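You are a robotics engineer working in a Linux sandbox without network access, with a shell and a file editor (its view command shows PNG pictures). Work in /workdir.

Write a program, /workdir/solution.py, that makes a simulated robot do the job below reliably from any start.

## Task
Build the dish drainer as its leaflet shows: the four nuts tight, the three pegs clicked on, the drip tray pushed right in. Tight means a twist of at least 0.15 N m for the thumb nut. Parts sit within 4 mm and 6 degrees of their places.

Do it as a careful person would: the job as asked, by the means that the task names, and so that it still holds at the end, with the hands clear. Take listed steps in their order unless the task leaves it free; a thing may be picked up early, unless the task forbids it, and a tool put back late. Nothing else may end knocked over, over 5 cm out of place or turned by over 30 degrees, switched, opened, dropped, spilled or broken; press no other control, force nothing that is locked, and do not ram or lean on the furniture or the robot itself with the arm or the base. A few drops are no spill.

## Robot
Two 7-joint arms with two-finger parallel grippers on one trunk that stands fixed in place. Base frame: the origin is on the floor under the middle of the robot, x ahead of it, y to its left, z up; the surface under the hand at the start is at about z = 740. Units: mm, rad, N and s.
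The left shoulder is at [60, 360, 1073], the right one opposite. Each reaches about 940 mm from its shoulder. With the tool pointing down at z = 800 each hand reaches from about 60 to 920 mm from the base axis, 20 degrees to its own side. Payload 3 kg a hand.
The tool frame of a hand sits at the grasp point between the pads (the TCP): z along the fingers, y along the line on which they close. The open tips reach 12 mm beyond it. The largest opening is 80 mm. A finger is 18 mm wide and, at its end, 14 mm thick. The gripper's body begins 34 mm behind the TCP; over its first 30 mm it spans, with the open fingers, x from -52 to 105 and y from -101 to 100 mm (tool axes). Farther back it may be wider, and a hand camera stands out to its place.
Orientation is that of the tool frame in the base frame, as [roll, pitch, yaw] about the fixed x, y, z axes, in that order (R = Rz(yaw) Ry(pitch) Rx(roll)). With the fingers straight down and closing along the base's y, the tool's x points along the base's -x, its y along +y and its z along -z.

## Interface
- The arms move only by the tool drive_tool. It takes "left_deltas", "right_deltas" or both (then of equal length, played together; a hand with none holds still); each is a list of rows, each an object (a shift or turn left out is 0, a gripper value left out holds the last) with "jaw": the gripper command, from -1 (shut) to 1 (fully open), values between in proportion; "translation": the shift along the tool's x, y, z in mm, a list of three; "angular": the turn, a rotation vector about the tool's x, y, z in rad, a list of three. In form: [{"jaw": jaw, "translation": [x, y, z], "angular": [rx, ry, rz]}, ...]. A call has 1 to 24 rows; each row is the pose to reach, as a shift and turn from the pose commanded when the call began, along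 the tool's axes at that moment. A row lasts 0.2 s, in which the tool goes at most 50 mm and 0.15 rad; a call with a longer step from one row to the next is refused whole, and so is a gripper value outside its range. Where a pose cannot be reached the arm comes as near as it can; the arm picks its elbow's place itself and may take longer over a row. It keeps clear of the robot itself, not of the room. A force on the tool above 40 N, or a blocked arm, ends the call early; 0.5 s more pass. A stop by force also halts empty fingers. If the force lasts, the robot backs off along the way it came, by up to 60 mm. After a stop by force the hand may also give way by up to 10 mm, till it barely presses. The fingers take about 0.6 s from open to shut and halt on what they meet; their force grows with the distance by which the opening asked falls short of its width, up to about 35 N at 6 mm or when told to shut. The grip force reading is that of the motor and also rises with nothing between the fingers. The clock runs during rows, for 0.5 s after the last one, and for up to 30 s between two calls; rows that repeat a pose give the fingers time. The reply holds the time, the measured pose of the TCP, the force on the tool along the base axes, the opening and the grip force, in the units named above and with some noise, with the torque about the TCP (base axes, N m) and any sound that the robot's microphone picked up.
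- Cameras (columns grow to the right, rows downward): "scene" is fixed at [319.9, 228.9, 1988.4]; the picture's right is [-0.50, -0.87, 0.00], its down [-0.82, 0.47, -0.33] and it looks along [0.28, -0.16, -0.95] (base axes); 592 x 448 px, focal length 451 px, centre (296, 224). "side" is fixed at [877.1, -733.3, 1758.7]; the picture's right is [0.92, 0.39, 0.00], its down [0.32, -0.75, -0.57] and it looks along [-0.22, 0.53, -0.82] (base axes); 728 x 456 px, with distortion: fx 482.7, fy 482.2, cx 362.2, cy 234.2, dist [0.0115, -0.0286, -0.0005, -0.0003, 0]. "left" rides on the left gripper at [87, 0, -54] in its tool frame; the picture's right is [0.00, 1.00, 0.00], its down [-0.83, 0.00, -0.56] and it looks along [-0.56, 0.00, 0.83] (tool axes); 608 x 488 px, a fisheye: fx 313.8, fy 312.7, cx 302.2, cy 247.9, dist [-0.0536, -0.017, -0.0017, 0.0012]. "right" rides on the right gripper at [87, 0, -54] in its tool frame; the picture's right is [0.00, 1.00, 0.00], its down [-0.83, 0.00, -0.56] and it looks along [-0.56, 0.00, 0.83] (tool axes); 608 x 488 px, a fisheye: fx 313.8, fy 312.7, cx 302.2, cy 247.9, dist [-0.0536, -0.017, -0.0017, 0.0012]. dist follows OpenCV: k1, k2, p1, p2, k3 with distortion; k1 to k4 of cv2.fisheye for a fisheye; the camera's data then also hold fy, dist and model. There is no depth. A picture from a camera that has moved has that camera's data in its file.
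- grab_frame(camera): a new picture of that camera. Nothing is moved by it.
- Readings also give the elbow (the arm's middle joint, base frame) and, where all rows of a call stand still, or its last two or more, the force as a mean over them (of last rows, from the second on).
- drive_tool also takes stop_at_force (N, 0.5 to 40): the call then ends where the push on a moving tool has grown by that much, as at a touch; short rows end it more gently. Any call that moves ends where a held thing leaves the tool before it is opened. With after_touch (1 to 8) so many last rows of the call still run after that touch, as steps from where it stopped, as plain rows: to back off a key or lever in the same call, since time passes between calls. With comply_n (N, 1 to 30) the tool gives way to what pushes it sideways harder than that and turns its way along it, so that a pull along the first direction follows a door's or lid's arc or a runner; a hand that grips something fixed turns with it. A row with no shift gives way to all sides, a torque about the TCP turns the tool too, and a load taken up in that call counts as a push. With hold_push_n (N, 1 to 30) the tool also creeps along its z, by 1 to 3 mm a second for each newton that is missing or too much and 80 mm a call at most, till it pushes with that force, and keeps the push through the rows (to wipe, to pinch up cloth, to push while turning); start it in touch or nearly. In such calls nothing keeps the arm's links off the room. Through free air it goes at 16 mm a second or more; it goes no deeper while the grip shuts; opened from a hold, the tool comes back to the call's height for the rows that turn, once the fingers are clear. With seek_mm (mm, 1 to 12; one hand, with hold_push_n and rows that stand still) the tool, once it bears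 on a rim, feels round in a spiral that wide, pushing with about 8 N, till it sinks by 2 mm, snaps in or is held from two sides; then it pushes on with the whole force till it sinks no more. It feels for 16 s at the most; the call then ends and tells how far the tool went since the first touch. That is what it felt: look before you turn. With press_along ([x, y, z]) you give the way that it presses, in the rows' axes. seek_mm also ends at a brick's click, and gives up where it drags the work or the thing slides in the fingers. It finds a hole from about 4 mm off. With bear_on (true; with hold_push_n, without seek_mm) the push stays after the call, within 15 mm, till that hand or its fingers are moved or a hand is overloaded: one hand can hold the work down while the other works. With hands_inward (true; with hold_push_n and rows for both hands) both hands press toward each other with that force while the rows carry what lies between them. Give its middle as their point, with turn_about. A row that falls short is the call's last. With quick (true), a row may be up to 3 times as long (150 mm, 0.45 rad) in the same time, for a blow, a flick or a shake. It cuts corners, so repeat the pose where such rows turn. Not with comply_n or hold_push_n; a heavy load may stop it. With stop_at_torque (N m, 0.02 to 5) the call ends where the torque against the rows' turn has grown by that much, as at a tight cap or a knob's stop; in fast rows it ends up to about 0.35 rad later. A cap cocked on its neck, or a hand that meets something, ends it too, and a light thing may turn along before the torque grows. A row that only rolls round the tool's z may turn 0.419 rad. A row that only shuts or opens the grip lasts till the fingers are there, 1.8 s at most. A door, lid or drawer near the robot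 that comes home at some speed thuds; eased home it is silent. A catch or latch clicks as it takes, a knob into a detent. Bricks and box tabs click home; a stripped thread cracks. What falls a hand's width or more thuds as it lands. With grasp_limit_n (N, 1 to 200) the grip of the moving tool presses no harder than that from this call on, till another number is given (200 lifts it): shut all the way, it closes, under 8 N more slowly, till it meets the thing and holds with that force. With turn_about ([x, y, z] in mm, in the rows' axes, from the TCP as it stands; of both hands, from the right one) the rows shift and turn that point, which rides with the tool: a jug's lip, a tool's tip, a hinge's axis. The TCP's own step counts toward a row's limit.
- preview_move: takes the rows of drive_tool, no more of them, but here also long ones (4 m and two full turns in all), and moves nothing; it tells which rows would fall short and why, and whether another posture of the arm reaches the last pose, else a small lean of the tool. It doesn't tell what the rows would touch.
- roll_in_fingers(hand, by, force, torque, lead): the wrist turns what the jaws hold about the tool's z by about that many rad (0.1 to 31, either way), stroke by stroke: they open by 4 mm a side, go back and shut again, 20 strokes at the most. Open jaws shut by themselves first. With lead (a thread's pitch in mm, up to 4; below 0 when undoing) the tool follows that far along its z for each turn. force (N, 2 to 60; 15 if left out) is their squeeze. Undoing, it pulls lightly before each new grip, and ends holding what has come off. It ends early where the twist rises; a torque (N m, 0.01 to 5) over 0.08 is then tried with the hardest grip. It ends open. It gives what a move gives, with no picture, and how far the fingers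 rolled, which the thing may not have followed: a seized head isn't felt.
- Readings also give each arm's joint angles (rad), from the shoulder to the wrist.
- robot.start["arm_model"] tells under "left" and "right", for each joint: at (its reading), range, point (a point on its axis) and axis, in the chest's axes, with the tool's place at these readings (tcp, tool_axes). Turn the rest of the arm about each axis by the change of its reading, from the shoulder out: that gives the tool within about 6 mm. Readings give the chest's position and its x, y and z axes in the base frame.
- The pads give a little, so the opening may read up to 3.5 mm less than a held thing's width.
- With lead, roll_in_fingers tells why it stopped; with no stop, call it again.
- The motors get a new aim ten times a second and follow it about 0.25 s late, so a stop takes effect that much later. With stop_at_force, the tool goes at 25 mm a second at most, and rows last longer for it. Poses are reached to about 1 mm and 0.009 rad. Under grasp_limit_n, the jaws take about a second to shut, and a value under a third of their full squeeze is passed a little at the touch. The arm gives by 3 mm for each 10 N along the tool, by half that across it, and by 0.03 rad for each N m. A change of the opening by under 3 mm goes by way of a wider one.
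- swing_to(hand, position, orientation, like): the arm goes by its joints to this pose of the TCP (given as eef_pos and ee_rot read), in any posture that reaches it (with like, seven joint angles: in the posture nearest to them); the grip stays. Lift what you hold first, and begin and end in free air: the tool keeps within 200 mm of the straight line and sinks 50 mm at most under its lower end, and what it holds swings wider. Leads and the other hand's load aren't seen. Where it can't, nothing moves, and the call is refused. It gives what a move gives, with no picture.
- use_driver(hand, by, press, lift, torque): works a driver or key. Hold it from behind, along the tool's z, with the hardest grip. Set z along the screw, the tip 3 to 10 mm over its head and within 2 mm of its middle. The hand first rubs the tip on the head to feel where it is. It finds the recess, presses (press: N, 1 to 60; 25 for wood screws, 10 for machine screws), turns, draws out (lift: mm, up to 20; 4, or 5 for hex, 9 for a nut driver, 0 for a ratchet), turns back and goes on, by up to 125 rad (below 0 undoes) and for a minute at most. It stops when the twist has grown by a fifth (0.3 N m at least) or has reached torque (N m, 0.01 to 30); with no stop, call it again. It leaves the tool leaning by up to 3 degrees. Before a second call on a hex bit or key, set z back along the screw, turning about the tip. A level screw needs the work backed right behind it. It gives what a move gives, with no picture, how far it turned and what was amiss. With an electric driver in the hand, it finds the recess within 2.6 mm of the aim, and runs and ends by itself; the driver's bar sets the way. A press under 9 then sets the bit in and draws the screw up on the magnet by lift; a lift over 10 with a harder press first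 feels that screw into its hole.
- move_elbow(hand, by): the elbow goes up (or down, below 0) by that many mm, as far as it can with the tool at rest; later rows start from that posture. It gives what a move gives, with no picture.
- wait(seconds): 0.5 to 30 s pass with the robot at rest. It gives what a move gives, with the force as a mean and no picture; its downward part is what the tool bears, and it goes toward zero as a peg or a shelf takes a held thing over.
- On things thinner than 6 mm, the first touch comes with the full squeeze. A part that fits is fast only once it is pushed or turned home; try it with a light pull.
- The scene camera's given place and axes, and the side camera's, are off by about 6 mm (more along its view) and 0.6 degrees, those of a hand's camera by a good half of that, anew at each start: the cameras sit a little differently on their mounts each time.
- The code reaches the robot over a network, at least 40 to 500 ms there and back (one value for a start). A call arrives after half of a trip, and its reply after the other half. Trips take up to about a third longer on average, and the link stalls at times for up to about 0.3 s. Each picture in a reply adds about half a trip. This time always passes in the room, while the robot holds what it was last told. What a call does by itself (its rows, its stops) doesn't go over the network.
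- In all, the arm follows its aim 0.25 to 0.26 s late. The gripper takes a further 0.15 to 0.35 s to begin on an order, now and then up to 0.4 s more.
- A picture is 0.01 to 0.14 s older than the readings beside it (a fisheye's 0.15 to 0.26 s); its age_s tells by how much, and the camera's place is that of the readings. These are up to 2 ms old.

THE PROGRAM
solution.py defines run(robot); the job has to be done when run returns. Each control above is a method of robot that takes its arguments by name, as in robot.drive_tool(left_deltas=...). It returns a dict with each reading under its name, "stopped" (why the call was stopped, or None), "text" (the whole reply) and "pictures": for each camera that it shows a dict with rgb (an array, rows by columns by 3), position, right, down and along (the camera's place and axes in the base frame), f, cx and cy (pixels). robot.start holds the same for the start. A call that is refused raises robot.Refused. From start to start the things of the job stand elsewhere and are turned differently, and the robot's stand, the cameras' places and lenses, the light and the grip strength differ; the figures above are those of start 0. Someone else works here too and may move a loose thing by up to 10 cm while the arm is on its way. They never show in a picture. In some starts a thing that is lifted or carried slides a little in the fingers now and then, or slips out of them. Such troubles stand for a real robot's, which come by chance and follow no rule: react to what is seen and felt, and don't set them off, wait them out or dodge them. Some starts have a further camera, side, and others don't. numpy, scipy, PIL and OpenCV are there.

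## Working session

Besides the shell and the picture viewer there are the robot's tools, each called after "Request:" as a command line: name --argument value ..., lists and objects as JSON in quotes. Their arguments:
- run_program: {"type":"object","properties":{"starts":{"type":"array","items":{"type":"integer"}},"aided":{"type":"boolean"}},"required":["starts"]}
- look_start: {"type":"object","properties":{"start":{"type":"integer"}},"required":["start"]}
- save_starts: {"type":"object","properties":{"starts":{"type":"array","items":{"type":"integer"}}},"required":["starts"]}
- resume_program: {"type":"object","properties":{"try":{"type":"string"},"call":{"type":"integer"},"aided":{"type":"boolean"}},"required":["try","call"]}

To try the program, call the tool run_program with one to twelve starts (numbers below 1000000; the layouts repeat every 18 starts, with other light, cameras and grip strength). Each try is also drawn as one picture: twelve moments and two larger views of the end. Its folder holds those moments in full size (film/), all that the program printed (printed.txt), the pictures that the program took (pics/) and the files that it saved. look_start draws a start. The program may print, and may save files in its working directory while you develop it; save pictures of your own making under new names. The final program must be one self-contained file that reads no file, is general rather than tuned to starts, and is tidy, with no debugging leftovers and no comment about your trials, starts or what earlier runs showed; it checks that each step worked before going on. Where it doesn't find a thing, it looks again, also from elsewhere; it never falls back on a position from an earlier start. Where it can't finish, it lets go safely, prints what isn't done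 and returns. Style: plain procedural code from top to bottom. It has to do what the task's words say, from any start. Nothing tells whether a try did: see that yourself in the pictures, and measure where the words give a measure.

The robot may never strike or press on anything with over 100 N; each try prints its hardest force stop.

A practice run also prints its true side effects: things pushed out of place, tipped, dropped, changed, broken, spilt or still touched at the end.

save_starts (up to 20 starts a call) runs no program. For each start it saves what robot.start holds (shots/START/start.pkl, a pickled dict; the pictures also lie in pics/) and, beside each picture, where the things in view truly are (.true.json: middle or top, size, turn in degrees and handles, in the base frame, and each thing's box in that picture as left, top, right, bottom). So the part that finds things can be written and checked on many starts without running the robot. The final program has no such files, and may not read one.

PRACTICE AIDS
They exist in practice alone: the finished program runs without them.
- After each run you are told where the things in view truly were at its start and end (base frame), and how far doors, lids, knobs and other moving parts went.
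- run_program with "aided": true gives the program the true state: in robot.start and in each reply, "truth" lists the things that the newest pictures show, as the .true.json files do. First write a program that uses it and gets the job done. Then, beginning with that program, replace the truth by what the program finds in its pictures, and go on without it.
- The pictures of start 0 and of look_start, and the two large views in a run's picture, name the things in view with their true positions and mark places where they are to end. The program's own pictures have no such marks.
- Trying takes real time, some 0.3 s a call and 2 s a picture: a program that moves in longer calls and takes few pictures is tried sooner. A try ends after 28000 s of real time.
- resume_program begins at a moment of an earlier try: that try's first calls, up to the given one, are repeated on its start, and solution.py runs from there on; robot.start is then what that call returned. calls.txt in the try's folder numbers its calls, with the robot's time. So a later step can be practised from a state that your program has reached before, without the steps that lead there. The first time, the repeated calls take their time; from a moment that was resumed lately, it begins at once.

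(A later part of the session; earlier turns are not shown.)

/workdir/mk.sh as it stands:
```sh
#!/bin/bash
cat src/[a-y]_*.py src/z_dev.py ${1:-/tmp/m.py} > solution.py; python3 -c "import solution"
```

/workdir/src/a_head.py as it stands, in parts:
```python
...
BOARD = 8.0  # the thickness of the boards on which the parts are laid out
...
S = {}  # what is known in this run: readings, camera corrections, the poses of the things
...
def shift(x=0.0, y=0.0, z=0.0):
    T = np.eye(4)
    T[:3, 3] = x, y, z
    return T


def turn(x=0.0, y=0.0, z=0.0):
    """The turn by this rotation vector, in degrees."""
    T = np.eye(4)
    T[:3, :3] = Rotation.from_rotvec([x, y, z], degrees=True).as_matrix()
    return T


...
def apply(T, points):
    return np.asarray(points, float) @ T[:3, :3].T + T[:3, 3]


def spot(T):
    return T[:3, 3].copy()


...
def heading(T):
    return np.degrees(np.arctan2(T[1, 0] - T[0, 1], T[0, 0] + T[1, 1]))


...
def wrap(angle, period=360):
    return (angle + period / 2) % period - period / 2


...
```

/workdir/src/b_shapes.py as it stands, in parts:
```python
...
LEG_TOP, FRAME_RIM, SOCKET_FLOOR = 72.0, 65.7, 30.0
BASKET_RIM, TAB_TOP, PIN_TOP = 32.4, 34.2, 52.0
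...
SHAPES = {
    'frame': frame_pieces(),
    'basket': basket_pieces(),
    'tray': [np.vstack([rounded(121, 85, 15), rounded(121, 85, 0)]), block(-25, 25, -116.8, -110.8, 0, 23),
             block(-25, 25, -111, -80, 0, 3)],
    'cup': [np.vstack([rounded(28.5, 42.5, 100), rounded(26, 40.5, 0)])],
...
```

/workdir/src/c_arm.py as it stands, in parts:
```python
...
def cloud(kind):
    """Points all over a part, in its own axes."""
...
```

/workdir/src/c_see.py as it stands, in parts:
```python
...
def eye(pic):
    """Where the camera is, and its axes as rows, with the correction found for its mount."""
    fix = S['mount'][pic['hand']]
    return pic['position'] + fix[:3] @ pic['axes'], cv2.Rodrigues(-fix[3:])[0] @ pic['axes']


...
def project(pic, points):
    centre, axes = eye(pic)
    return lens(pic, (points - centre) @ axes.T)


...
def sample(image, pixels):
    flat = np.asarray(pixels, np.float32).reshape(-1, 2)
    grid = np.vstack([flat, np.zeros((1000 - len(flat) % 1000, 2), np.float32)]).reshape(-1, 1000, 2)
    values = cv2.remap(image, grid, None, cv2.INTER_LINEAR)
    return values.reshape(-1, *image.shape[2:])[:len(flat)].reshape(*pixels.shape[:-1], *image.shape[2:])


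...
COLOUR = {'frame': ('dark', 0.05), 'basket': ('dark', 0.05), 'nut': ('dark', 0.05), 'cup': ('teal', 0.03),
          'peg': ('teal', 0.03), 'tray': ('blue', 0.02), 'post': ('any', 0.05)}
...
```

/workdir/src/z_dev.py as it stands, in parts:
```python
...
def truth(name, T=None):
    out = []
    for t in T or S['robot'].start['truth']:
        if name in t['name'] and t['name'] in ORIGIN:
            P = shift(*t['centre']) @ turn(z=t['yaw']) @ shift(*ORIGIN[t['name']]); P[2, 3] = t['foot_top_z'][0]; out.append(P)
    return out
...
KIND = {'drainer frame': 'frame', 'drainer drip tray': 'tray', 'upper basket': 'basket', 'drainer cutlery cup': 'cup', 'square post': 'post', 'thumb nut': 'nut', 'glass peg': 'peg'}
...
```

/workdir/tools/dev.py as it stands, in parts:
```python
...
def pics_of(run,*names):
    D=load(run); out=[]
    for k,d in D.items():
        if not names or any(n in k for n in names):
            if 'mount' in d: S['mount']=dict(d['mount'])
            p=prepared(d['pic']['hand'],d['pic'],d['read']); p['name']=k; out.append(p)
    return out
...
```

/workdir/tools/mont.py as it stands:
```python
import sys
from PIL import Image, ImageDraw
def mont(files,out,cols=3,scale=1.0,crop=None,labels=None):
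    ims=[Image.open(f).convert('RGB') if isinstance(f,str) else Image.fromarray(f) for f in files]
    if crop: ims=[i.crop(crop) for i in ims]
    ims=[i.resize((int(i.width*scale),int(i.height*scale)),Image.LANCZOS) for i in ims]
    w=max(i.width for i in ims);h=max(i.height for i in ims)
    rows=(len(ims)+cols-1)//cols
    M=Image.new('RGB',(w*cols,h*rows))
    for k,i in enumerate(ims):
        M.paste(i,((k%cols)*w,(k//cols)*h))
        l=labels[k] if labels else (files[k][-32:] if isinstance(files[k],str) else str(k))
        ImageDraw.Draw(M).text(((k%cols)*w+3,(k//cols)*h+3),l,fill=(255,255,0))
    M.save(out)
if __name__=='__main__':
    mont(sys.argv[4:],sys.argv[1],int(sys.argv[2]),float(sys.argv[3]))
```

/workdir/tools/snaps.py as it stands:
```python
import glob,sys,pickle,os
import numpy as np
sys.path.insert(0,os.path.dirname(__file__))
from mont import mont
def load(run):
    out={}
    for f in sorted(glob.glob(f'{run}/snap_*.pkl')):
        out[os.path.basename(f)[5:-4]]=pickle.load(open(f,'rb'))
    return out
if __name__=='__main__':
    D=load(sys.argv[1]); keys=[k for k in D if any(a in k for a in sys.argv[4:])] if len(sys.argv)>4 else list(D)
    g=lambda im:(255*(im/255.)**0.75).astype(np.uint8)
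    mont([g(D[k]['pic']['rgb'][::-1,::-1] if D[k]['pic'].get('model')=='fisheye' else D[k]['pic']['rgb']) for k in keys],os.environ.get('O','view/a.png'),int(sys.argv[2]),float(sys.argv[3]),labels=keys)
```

View /workdir/view/a.png

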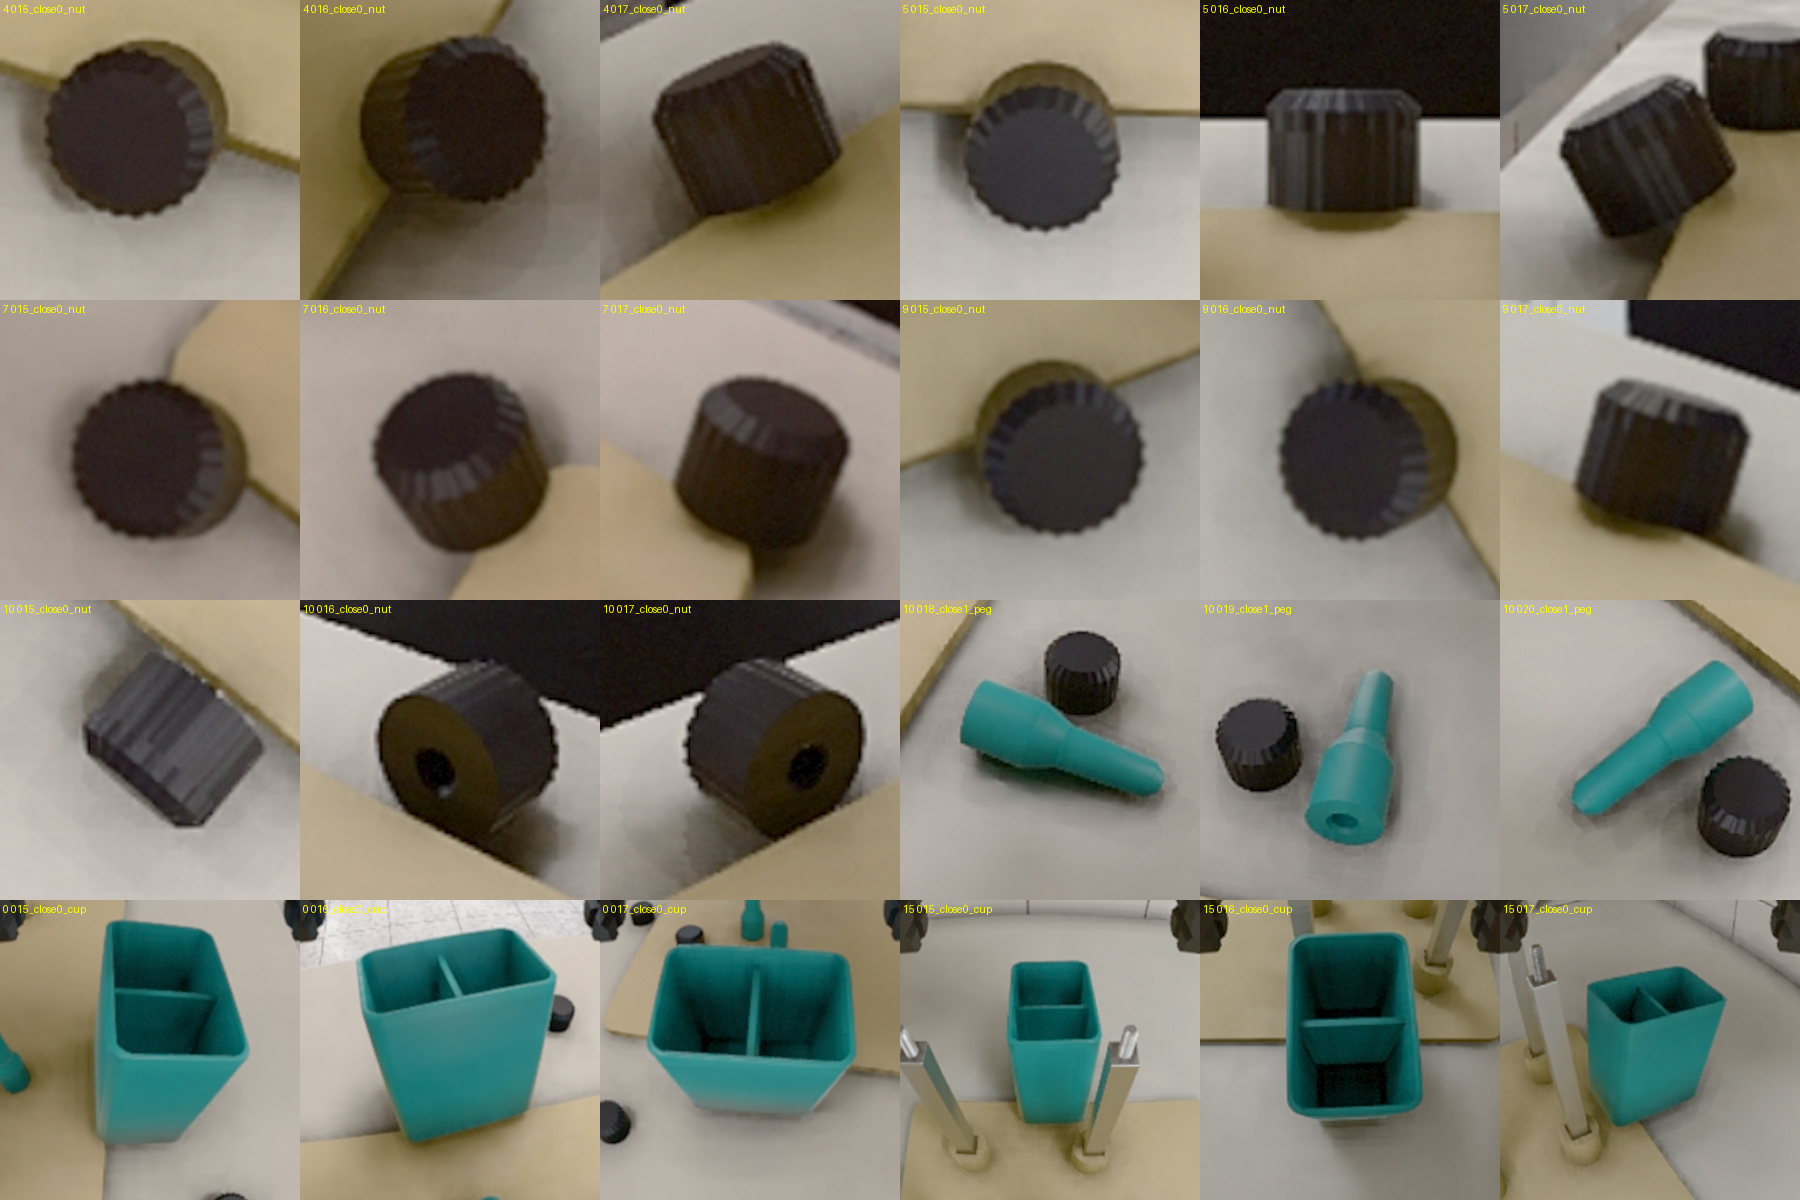

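```bash
cd /workdir && cat > src/e_find.py <<'E'


# ---------------------------------------------------------------- finding parts anywhere on the table

CELL = 3.0
GRID = np.stack(np.meshgrid(np.arange(150, 1100, CELL), np.arange(-780, 780, CELL), indexing='ij'), -1)
SLICE = {'frame': FRAME_RIM, 'basket': BASKET_RIM, 'tray': 12, 'cup': 60, 'post': 100, 'nut': 10, 'peg': 12}


def blurred(image, mm):
    return cv2.GaussianBlur(np.asarray(image, np.float32), (0, 0), mm / CELL)


def layer(pics, colour, height):
    """What the pictures show at this height, as a map of the table, and how many of them see each cell."""
    points = np.dstack([GRID, np.full(GRID.shape[:2], height)])
    total, weights, count = 0, 1e-12, 0
    for pic in pics:
        pixels = project(pic, points)
        seen = sample(pic['free'], pixels) > 250
        weight = seen / np.sum((points - eye(pic)[0]) ** 2, 2) ** 1.5
        total, weights, count = total + weight * sample(pic[colour], pixels), weights + weight, count + seen
    return total / weights, count


def uprights(pics, heights):
    """A map of how much the pictures show of upright edges at these heights."""
    total, weights = 0, 1e-9
    for pic in pics:
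        centre = eye(pic)[0]
        out = GRID - centre[:2]
        across = np.dstack([-out[..., 1], out[..., 0], 0 * out[..., 0]]) / (np.linalg.norm(out, axis=2, keepdims=True) + 1e-6)
        change, seen = [], True
        for height in heights:
            points = np.dstack([GRID, np.full(GRID.shape[:2], height)])
            pixels = project(pic, points)
            side = project(pic, points + across) - pixels
            seen &= sample(pic['free'], pixels) > 250
            a, b, c, d = (sample(pic['any'], pixels + mm * side) for mm in (-13, -3, 3, 13))
            change.append(np.minimum(np.linalg.norm(a - b, axis=2), np.linalg.norm(c - d, axis=2)))
        weight = seen / (np.sum(out ** 2, 2) + 200 ** 2) ** 1.5
        total, weights = total + weight * np.minimum(change, 0.2).mean(0), weights + weight
    return total / weights


def likeness(pics, kind):
    """For each cell of the map, how much it looks like the place of such a part, and at which yaw."""
    height = S['table'] + BOARD / 2 + SLICE[kind]
    if kind == 'post':
        return blurred(uprights(pics, height + np.array([-50, -25, 0, 20, 40])), 3), np.zeros(GRID.shape[:2])
    image, count = layer(pics, COLOUR[kind][0], height)
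    if kind == 'tray':
        image = np.minimum(image, np.percentile(image[count > 1], 90))
    size = int(np.abs(cloud(kind)[:, :2]).max() / CELL * 1.2) + 16
    scores, yaws = [], [0] if kind in ('nut', 'peg') else range(0, 360, 4 if kind in ('frame', 'basket') else 10)
    for yaw in yaws:
        shape = np.zeros((2 * size + 1,) * 2, np.uint8)
        for piece in SHAPES[kind]:
            if piece[:, 2].min() <= SLICE[kind] <= piece[:, 2].max():
                corners = (apply(turn(z=yaw), piece)[:, 1::-1] / CELL + size) * 16
                cv2.fillConvexPoly(shape, cv2.convexHull(corners.astype(np.int32)), 1, cv2.LINE_8, 4)
        kernel = blurred(shape, 2.5) - blurred(shape, 10)
        scores.append(cv2.filter2D(image.astype(np.float32), -1, kernel / np.abs(kernel).sum()))
    return np.max(scores, 0) * (count > 1), np.array(yaws)[np.argmax(scores, 0)]


def candidates(pics, kind, number):
    """The likeliest places of such parts, as upright poses."""
    score, yaw = likeness(pics, kind)
    for _ in range(number):
        cell = np.unravel_index(score.argmax(), score.shape)
        yield shift(*GRID[cell], S['table'] + BOARD / 2) @ turn(z=yaw[cell]), score[cell]
        score = score * (np.linalg.norm(GRID - GRID[cell], axis=2) > 22)
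E
cat > /tmp/m0.py <<'E'
E
./mk.sh /tmp/m0.py
cat >> tools/dev.py <<'E'
STARTS=(0,1,2,4,5,7,9,10,11,13,15,16)
def true_of(run):
    T=pickle.load(open(run+'/truth.pkl','rb'))
    return [{'kind':KIND[n],'pose':P} for n in KIND for P in truth(n,T)]
E
cat > /tmp/t1.py <<'E'
import sys; sys.path.insert(0,'/workdir/tools')
from dev import *
S['calibrated']=set()
for s in STARTS:
    run=f'runs/020_start{s}'; pics=pics_of(run,'survey'); TT=true_of(run); print('start',s)
    for kind in SLICE:
        t0=time.time(); tr=[t['pose'] for t in TT if t['kind']==kind]; out=[]
        for T,sc in candidates(pics,kind,len(tr)+3):
            d=[np.linalg.norm(spot(T)[:2]-spot(P)[:2]) for P in tr]; k=np.argmin(d)
            out.append('%s%.3f'%('*' if d[k]<15 else ' ',sc)+('(%.0f,%.0f°)'%(d[k],wrap(heading(T)-heading(tr[k]))) if d[k]<40 and kind in('frame','basket','tray','cup') else '(%.0f)'%d[k] if d[k]<40 else ''))
        print('  %-6s %.1fs'%(kind,time.time()-t0),' '.join(out))
E
python3 /tmp/t1.py
```

```text
start 0
  frame  4.4s *0.142(4,1°)  0.086  0.084(30,1°)  0.083
  basket 4.0s *0.173(1,0°)  0.099  0.084(29,0°)  0.076
  tray   1.3s *0.200(5,1°)  0.120  0.101  0.095(18,1°)
  cup    1.9s *0.099(4,-166°)  0.082(22,-136°)  0.070(26,84°)  0.069(26,-166°)
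  post   6.2s  0.193  0.186  0.180  0.175  0.175  0.174  0.174
  nut    0.6s *0.325(4) *0.304(1) *0.290(3) *0.285(4)  0.200  0.195  0.179
  peg    0.5s *0.210(3) *0.202(4) *0.199(4)  0.091  0.082  0.080
start 1
  frame  3.7s *0.117(5,1°)  0.061  0.059  0.058
  basket 3.9s *0.187(1,1°)  0.084  0.081  0.080
  tray   1.5s *0.145(3,5°)  0.096  0.094  0.085
  cup    1.8s *0.107(9,10°)  0.093(18,-90°)  0.092(18,-100°)  0.091(37,0°)
  post   7.7s *0.182(7)  0.179  0.177  0.174  0.167  0.166  0.166
  nut    0.8s *0.307(1) *0.305(2) *0.305(7) *0.274(1)  0.188  0.185  0.157
  peg    0.8s *0.210(2) *0.195(2) *0.192(3)  0.107  0.098  0.091
start 2
  frame  4.7s *0.103(4,2°)  0.061(23,-6°)  0.059  0.056
  basket 4.3s *0.157(3,-1°)  0.082  0.077  0.070
  tray   1.5s *0.130(2,-4°)  0.099(39,-4°)  0.091  0.087(24,-4°)
  cup    2.0s  0.137(37,7°)  0.102 *0.095(13,-13°)  0.081
  post   6.6s  0.187  0.182  0.178  0.170  0.169  0.167  0.164
  nut    0.6s *0.294(9) *0.278(7) *0.265(8) *0.228(5)  0.174  0.170  0.161
  peg    0.5s *0.199(7) *0.177(4) *0.177(6)  0.109  0.093  0.083
start 4
  frame  3.9s *0.139(2,1°)  0.076  0.062(27,1°)  0.061(35,1°)
  basket 4.0s *0.196(1,0°)  0.091  0.089  0.079(27,0°)
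  tray   1.1s *0.203(3,1°)  0.127  0.114(32,1°)  0.096(27,1°)
  cup    1.6s  0.105(22,-66°)  0.092(16,24°)  0.068 *0.068(14,-126°)
  post   6.1s  0.183  0.175  0.171 *0.164(9)  0.161  0.160  0.158(18)
  nut    0.5s *0.331(3) *0.305(4) *0.295(1)  0.178  0.172  0.170  0.169
  peg    0.5s *0.194(1) *0.187(2) *0.181(3)  0.133  0.098  0.096
start 5
  frame  3.8s *0.122(5,1°)  0.064  0.061  0.060(32,1°)
  basket 3.9s *0.125(4,1°)  0.077  0.074  0.071
  tray   1.1s *0.168(4,2°)  0.108  0.101  0.097(29,-178°)
  cup    1.4s  0.088  0.087(38,3°)  0.072  0.067
  post   4.8s  0.191  0.173  0.172  0.170 *0.166(0)  0.163  0.162
  nut    0.5s *0.327(4) *0.299(2) *0.281(3) *0.275(3)  0.190  0.177  0.174
  peg    0.5s *0.200(2) *0.199(1) *0.190(2)  0.095  0.095  0.092
start 7
  frame  3.6s *0.143(2,0°)  0.075  0.071  0.060
  basket 3.2s *0.092(4,2°)  0.060  0.057  0.052
  tray   1.2s  0.097  0.088  0.084  0.082
  cup    1.3s  0.086(20,1°) *0.081(4,171°)  0.076  0.073
  post   3.4s  0.186 *0.183(3)  0.182 *0.177(8)  0.175  0.174  0.173
  nut    0.3s *0.291(4) *0.270(4) *0.245(3) *0.231(2)  0.203  0.179  0.164
  peg    0.3s *0.203(6) *0.178(6) *0.176(5)  0.105  0.091  0.074
start 9
  frame  2.2s *0.128(3,1°)  0.074  0.061  0.060
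  basket 2.5s *0.120(1,-0°)  0.066  0.061  0.061
  tray   1.0s *0.192(4,-179°)  0.126  0.107  0.089(35,-179°)
  cup    1.3s *0.097(5,3°)  0.075(19,3°)  0.074(35,3°)  0.062(28,43°)
  post   4.8s  0.196  0.175 *0.172(9) *0.170(9) *0.166(5)  0.164(16)  0.164
  nut    0.5s *0.337(1) *0.294(4) *0.265(4) *0.264(1)  0.176  0.169  0.163
  peg    0.6s *0.220(4) *0.210(5) *0.151(4)  0.088  0.072  0.072
start 10
  frame  3.1s *0.111(6,-2°)  0.068  0.058  0.057
  basket 3.2s *0.127(6,0°)  0.074  0.073  0.072
  tray   1.1s *0.164(4,-2°)  0.097(25,178°)  0.079  0.073
  cup    1.4s *0.107(1,0°)  0.079(22,130°)  0.078(24,120°)  0.070(36,80°)
  post   4.4s  0.180 *0.176(2)  0.174 *0.174(7)  0.168  0.166  0.165
  nut    0.4s *0.302(3) *0.295(2) *0.275(2) *0.235(2)  0.172  0.162  0.161
  peg    0.4s *0.202(1) *0.176(2)  0.169(21)  0.098  0.095 *0.093(12)
start 11
  frame  3.5s *0.087(6,2°)  0.058  0.057  0.056
  basket 3.5s *0.159(2,2°)  0.082  0.081  0.074
  tray   1.5s *0.211(2,4°)  0.133  0.103  0.101
  cup    1.8s *0.097(7,-6°)  0.095(33,-6°)  0.075(27,-6°)  0.064
  post   5.6s *0.188(2)  0.186  0.180  0.178 *0.176(2)  0.173  0.173
  nut    0.6s *0.279(1) *0.279(5) *0.264(3)  0.182  0.164  0.154  0.149
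  peg    0.6s *0.208(5) *0.205(4)  0.104  0.100  0.097  0.096
start 13
  frame  4.0s *0.179(4,1°)  0.091  0.089(33,1°)  0.086
  basket 3.4s *0.124(2,-2°)  0.065  0.060(26,-2°)  0.059
  tray   1.2s *0.180(2,-179°)  0.123  0.094(32,-179°)  0.094
  cup    1.7s *0.098(10,-8°)  0.088(22,-98°)  0.084  0.077(17,-88°)
  post   6.6s *0.182(7)  0.174 *0.173(6)  0.168 *0.165(6)  0.165  0.163
  nut    0.5s *0.338(8) *0.283(11) *0.270(6) *0.267(6)  0.178  0.175  0.168
  peg    0.5s *0.213(8) *0.200(5) *0.159(5)  0.118  0.095  0.086
start 15
  frame  4.3s *0.085(5,1°)  0.056  0.054  0.054
  basket 3.6s *0.175(4,0°)  0.082  0.080  0.080
  tray   1.1s *0.217(4,2°)  0.118  0.108(24,-178°)  0.105(24,-178°)
  cup    1.7s *0.051(14,108°)  0.046  0.045(24,148°)  0.041(33,108°)
  post   6.1s  0.189  0.185 *0.185(12)  0.178  0.177  0.175  0.173
  nut    0.7s *0.304(3) *0.290(2) *0.265(3) *0.254(3)  0.169  0.156  0.154
  peg    0.6s *0.202(1) *0.197(1) *0.192(2)  0.106  0.099  0.096
start 16
  frame  3.9s *0.145(6,2°)  0.083  0.078(27,2°)  0.074
  basket 3.7s *0.155(5,1°)  0.079  0.077(36,1°)  0.073
  tray   1.8s *0.096(1,-177°)  0.088  0.079  0.078
  cup    1.8s  0.046  0.041  0.039  0.032
  post   5.5s *0.184(4)  0.182  0.177 *0.176(3)  0.174  0.173  0.172
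  nut    0.4s *0.316(4) *0.303(4) *0.298(5) *0.296(5)  0.203  0.183  0.178
  peg    0.5s *0.191(3) *0.187(2) *0.156(4)  0.088  0.087  0.067
```

```bash
cd /workdir && cat > /tmp/t2.py <<'E'
import sys; sys.path.insert(0,'/workdir/tools')
from dev import *
S['calibrated']=set()
ims=[]
for s in (7,16,2,0):
    run=f'runs/020_start{s}'; pics=pics_of(run,'survey')
    b,c=layer(pics,'blue',752); 
    rgb=np.dstack([layer([dict(p,ch=p['any'][...,k].copy()) for p in pics],'ch',748)[0] for k in range(3)])
    ims+= [np.clip(rgb*200,0,255).astype(np.uint8)[::-1,::-1], np.dstack([np.clip(b*300+200,0,255).astype(np.uint8)]*3)[::-1,::-1], np.dstack([(c*40).astype(np.uint8)]*3)[::-1,::-1]]
mont(ims,'view/a.png',3,1.2)
E
python3 /tmp/t2.py
```

```text
(no output)
```

View /workdir/view/a.png

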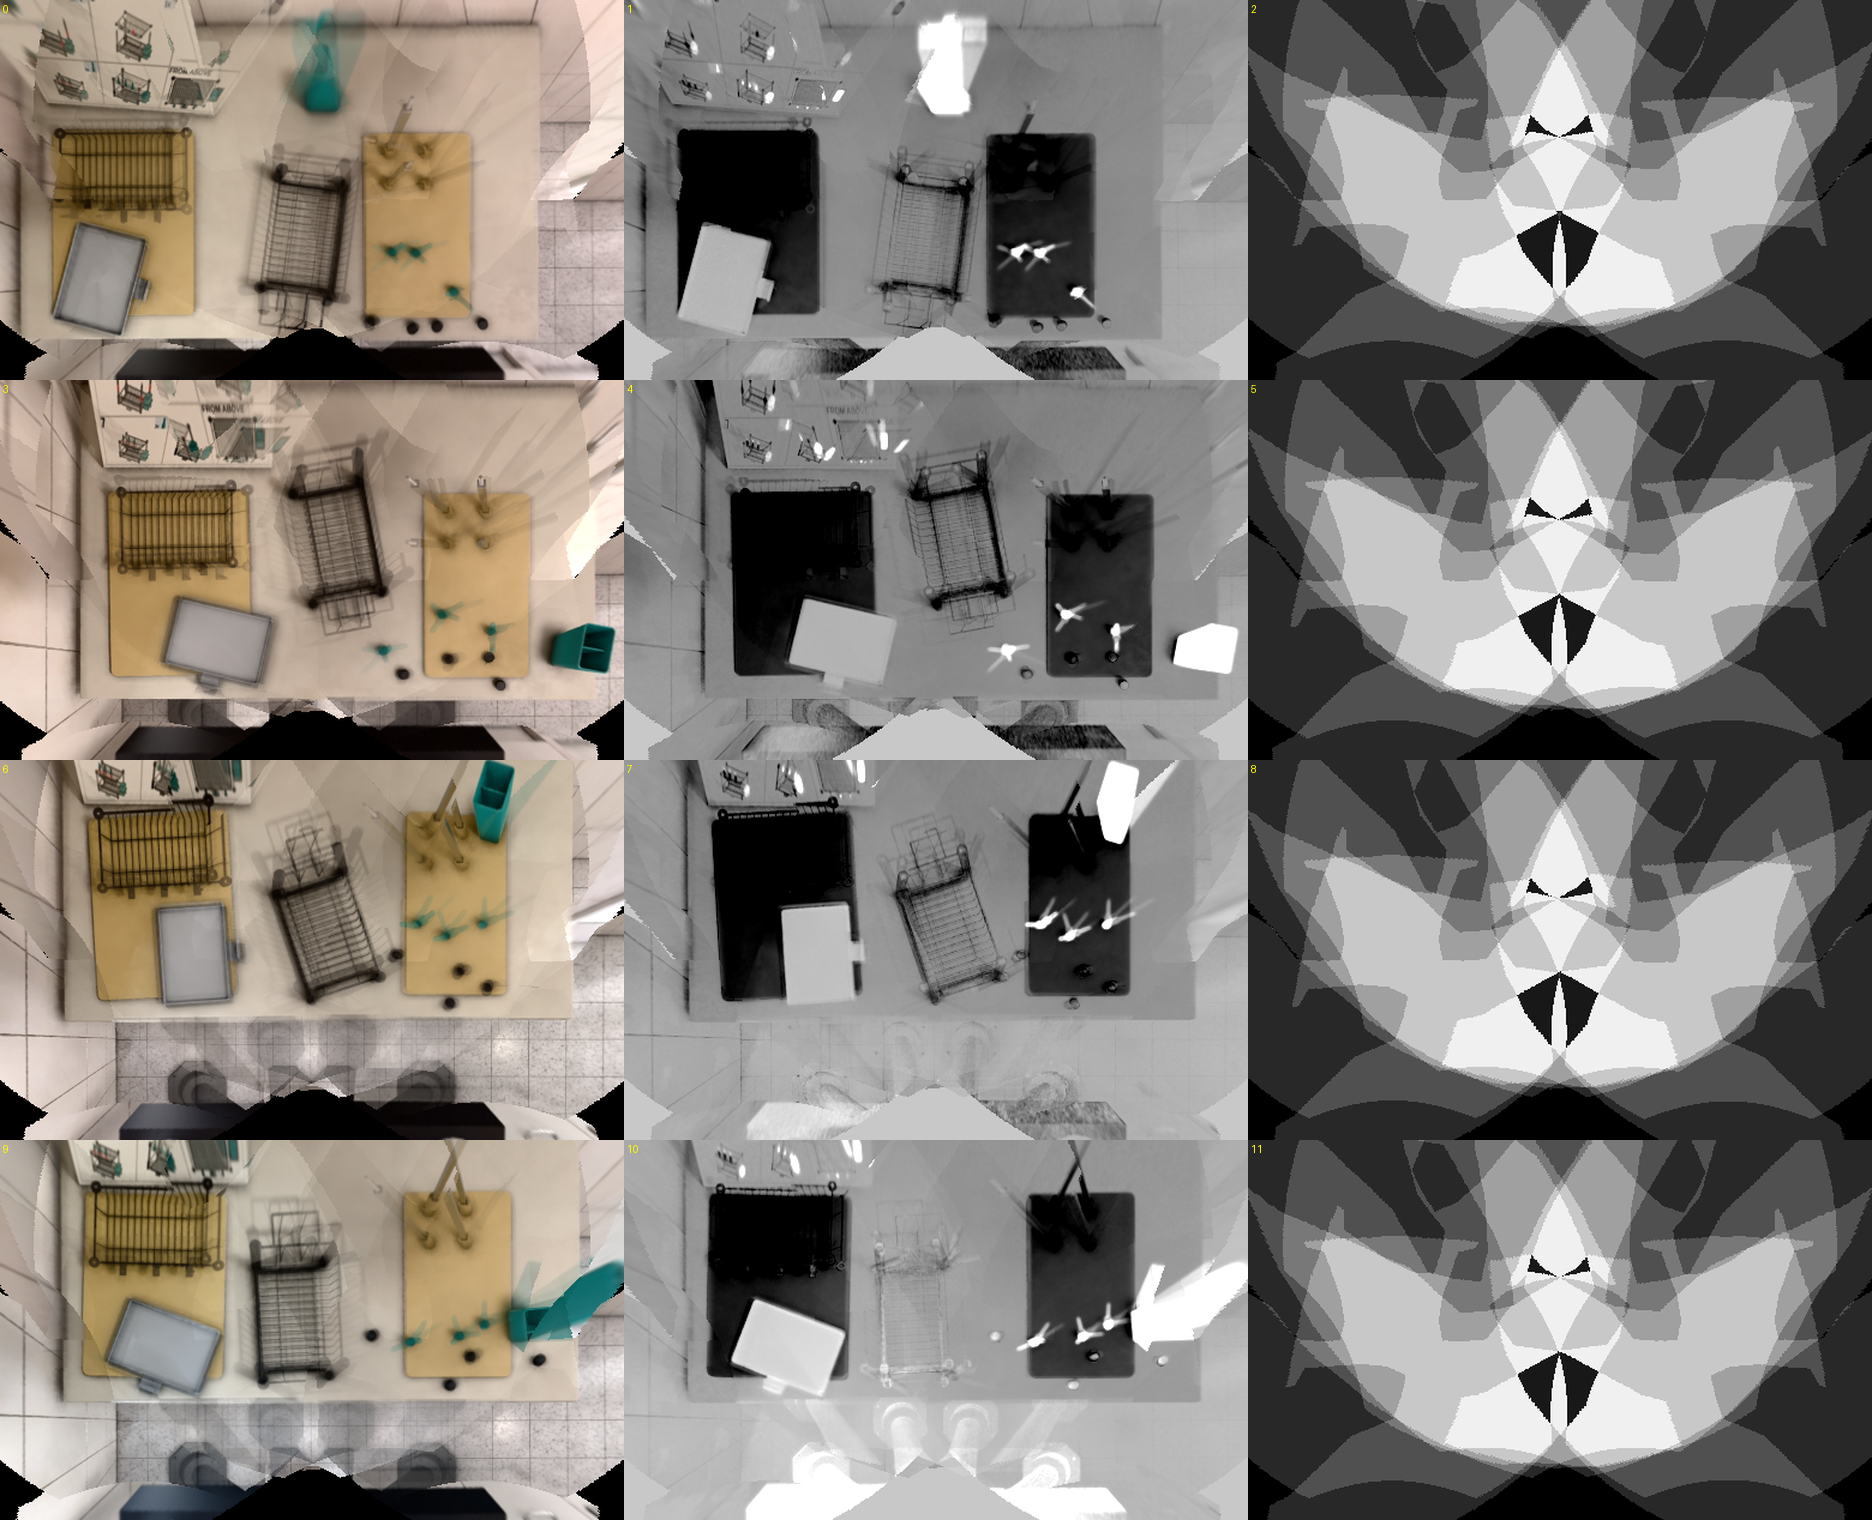

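```bash
cd /workdir && cat > src/e_find.py <<'E'


# ---------------------------------------------------------------- finding parts anywhere on the table

CELL = 3.0
GRID = np.stack(np.meshgrid(np.arange(180, 1080, CELL), np.arange(-750, 750, CELL), indexing='ij'), -1)
SLICES = {'frame': [FRAME_RIM], 'basket': [BASKET_RIM], 'tray': [12], 'cup': [15, 55, 95], 'peg': [12], 'nut': [10],
          'post': range(40, 146, 15)}


def blurred(image, mm):
    return cv2.GaussianBlur(np.asarray(image, np.float32), (0, 0), mm / CELL)


def from_above(pic, colour, height):
    """What a picture shows at this height, as a map of the table, and how well it sees each cell."""
    points = np.dstack([GRID[::3, ::3], np.full(GRID[::3, ::3].shape[:2], height)])
    coarse = np.dstack([project(pic, points), np.sum((points - eye(pic)[0]) ** 2, 2)]).astype(np.float32)
    fine = cv2.warpAffine(coarse, np.eye(2, 3) * 3, GRID.shape[1::-1], borderMode=cv2.BORDER_REPLICATE)
    return sample(pic[colour], fine[..., :2]), (sample(pic['free'], fine[..., :2]) > 250) * 1e5 / fine[..., 2]


def evidence(pic, kind):
    """A map of how much a picture speaks for such a part, and the weight of each cell."""
    layers = [from_above(pic, COLOUR[kind][0], S['table'] + BOARD / 2 + height) for height in SLICES[kind]]
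    images, weight = np.array([image for image, _ in layers]), np.min([weight for _, weight in layers], 0)
    if kind == 'post':
        slope = np.linalg.norm(np.gradient(images.mean(0), axis=(0, 1)), axis=(0, 3))
        return np.log(np.clip(blurred(slope, 3) - 0.7 * blurred(slope, 14), 0.003, 0.05)), weight
    if kind == 'tray':
        return np.clip(images[0] - S['neutral'][pic['hand']], -0.02, 0.12), weight
    if kind in ('cup', 'peg'):
        return np.log(np.clip(images, 0.02, 0.2)).mean(0), weight
    return images[0], weight


def likeness(pics, kind):
    """For each cell of the map, how much it looks like the place of such a part, and at which yaw."""
    images, weights = (np.array(maps) for maps in zip(*[evidence(pic, kind) for pic in pics]))
    doubt = 0.3 if kind == 'post' else 0.01
    image = ((images * weights).sum(0) + doubt * np.median(images)) / (weights.sum(0) + doubt)
    if kind in ('post', 'cup'):
        return blurred(image - image.min(), 2 if kind == 'post' else 25), np.zeros(image.shape)
    size = int(np.abs(cloud(kind)[:, :2]).max() / CELL * 1.2) + 16
    scores, yaws = [], np.arange(0, 360, 360 if kind in ('nut', 'peg') else 4)
    for yaw in yaws:
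        shape = np.zeros((2 * size + 1,) * 2, np.uint8)
        for piece in SHAPES[kind]:
            if piece[:, 2].min() <= SLICES[kind][0] <= piece[:, 2].max():
                corners = (apply(turn(z=yaw), piece)[:, 1::-1] / CELL + size) * 16
                cv2.fillConvexPoly(shape, cv2.convexHull(corners.astype(np.int32)), 1, cv2.LINE_8, 4)
        kernel = blurred(shape, 2.5) - blurred(shape, 10)
        scores.append(cv2.filter2D(image.astype(np.float32), -1, kernel / np.abs(kernel).sum()))
    return np.max(scores, 0), yaws[np.argmax(scores, 0)]


def candidates(pics, kind, number):
    """The likeliest places of such parts, as upright poses."""
    score, yaw = likeness(pics, kind)
    for _ in range(number):
        cell = np.unravel_index(score.argmax(), score.shape)
        yield shift(*GRID[cell], S['table'] + BOARD / 2) @ turn(z=yaw[cell]), score[cell]
        score = score * (np.linalg.norm(GRID - GRID[cell], axis=2) > 22)
E
./mk.sh /tmp/m0.py
cat > /tmp/t1.py <<'E'
import sys; sys.path.insert(0,'/workdir/tools')
from dev import *
S['calibrated']=set()
for s in STARTS:
    run=f'runs/020_start{s}'; pics=pics_of(run,'survey'); TT=true_of(run); print('start',s)
    S['neutral']={h:np.median(np.concatenate([p['blue'][p['free']>0] for p in pics if p['hand']==h])) for h in (L,R)}
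    for kind in sys.argv[1:]:
        t0=time.time(); tr=[t['pose'] for t in TT if t['kind']==kind]; out=[]
        for T,sc in candidates(pics,kind,len(tr)+3):
            d=[np.linalg.norm(spot(T)[:2]-spot(P)[:2]) for P in tr]; k=np.argmin(d)
            out.append('%s%.3f'%('*' if d[k]<15 else ' ',sc)+('(%.0f,%.0f°)'%(d[k],wrap(heading(T)-heading(tr[k]))) if d[k]<40 and kind in('frame','basket','tray') else '(%.0f)'%d[k] if d[k]<140 else ''))
        print('  %-6s %.1fs'%(kind,time.time()-t0),' '.join(out))
E
python3 /tmp/t1.py tray cup post peg
```

```text
start 0
  tray   1.7s *0.047(5,-1°)  0.024(18,-1°)  0.023(57)  0.022(51)
  cup    0.4s *1.396(14)  1.251(26)  1.246(29)  1.137(36)
  post   1.4s  2.515  2.513  2.485  2.459  2.440  2.424  2.413
  peg    0.2s *0.882(3) *0.826(1) *0.805(4)  0.733  0.616  0.520
start 1
  tray   1.5s *0.050(1,-1°)  0.027(23,-1°)  0.024(51)  0.024(25,-1°)
  cup    0.4s *1.782(1)  1.623(24)  1.597(22)  1.558(24)
  post   1.2s  2.520(126)  2.499  2.482  2.482  2.447(107)  2.447  2.437
  peg    0.2s *0.857(2) *0.823(2) *0.815(3)  0.799  0.643  0.607
start 2
  tray   1.6s *0.044(2,0°)  0.025(24,0°)  0.025(24,0°)  0.021(48)
  cup    0.4s *1.784(12)  1.692(20)  1.674(33)  1.518(30)
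  post   1.2s  2.499  2.424  2.422  2.415  2.407  2.407  2.405
  peg    0.2s *0.687(7)  0.684 *0.671(6) *0.644(7)  0.554  0.467
start 4
  tray   1.7s *0.046(5,1°)  0.023(23,1°)  0.021(28,-179°)  0.021(26,1°)
  cup    0.4s *1.876(14)  1.755(36) *1.737(11)  1.677(35)
  post   1.2s  2.533  2.456  2.450  2.444(19)  2.432  2.424  2.412
  peg    0.2s *0.739(2) *0.710(1) *0.705(3)  0.588  0.586  0.507
start 5
  tray   1.3s *0.043(4,0°)  0.021(36,180°)  0.020(22,0°)  0.020(25,0°)
  cup    0.3s  1.476(16) *1.310(12)  1.304(38)  1.165(28)
  post   1.0s *2.535(14) *2.465(9) *2.452(11) *2.418(8)  2.388  2.385  2.361
  peg    0.2s *0.837(2) *0.803(3) *0.801(2)  0.577  0.488  0.487
start 7
  tray   1.8s *0.045(6,-1°)  0.027(28,-1°)  0.026(21,-1°)  0.022(45)
  cup    0.4s *1.951(8)  1.820(31)  1.810(16)  1.760(30)
  post   1.2s  2.481(121)  2.449  2.443  2.441  2.435  2.434  2.433
  peg    0.2s *0.796(6) *0.728(5) *0.699(6)  0.544  0.503  0.497
start 9
  tray   1.5s *0.037(4,1°)  0.022(56)  0.021(51)  0.019(27,1°)
  cup    0.3s *1.659(4)  1.557(21)  1.521(26)  1.419(20)
  post   1.0s  2.525  2.512(20) *2.501(7)  2.493  2.480  2.477  2.476(114)
  peg    0.1s *0.846(4) *0.807(5) *0.742(4)  0.583  0.582  0.557
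start 10
  tray   1.6s *0.052(7,0°)  0.026(30,0°)  0.026(19,0°)  0.023(52)
  cup    0.3s *1.699(1)  1.574(22)  1.566(23)  1.462(22)
  post   1.2s  2.487  2.480(84)  2.442 *2.427(7)  2.412  2.403  2.396
  peg    0.2s *0.812(1)  0.807(21) *0.687(2)  0.632  0.622  0.579
start 11
  tray   1.6s *0.049(2,2°)  0.024(24,2°)  0.023(24,2°)  0.021(52)
  cup    0.4s *1.627(13) *1.524(12)  1.524(36)  1.386(36)
  post   1.2s  2.472  2.465 *2.437(14)  2.402  2.399  2.387 *2.373(13)
  peg    0.2s *0.947(6) *0.820(4) *0.810(5)  0.687  0.672  0.539
start 13
  tray   1.7s *0.040(2,-1°)  0.022(48)  0.020(23,179°)  0.020(53)
  cup    0.4s *1.645(4)  1.477(19)  1.470(27)  1.449(25)
  post   1.2s  2.504  2.504  2.498 *2.460(4)  2.437  2.436  2.427
  peg    0.2s *0.785(4) *0.760(5) *0.754(3)  0.622  0.499  0.460
start 15
  tray   1.6s *0.044(4,0°)  0.023(24,0°)  0.022(48)  0.022(24,-180°)
  cup    0.4s  0.558(23)  0.523(19)  0.504(38)  0.473(53)
  post   1.1s  2.529  2.486  2.483  2.461  2.451  2.438  2.436
  peg    0.2s *0.849(1) *0.838(1)  0.826 *0.813(2)  0.687  0.656
start 16
  tray   1.6s *0.037(1,-1°)  0.020(25,-1°)  0.019(52)  0.019(23,-1°)
  cup    0.4s *1.817(0)  1.683(23)  1.653(23)  1.627(23)
  post   1.0s  2.469 *2.410(14)  2.400  2.400 *2.387(5)  2.367  2.366
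  peg    0.2s *0.813(4) *0.756(2) *0.726(3)  0.623  0.562  0.550
```

```bash
cd /workdir && cat > /tmp/t2.py <<'E'
import sys; sys.path.insert(0,'/workdir/tools')
from dev import *
S['calibrated']=set()
ims=[]
for s in (0,1,2,4,7,15):
    run=f'runs/020_start{s}'; pics=pics_of(run,'survey'); TT=true_of(run)
    sc,_=likeness(pics,'post'); im=np.dstack([np.clip(sc*90,0,255).astype(np.uint8)]*3); im=cv2.resize(im,None,fx=2,fy=2)
    for t in TT:
        if t['kind']=='post':
            c=(spot(t['pose'])[:2]-GRID[0,0])/CELL*2; cv2.circle(im,(int(c[1]),int(c[0])),14,(255,0,0))
    ims.append(im[::-1,::-1])
mont(ims,'view/a.png',2,0.9)
E
python3 /tmp/t2.py
```

```text
(no output)
```

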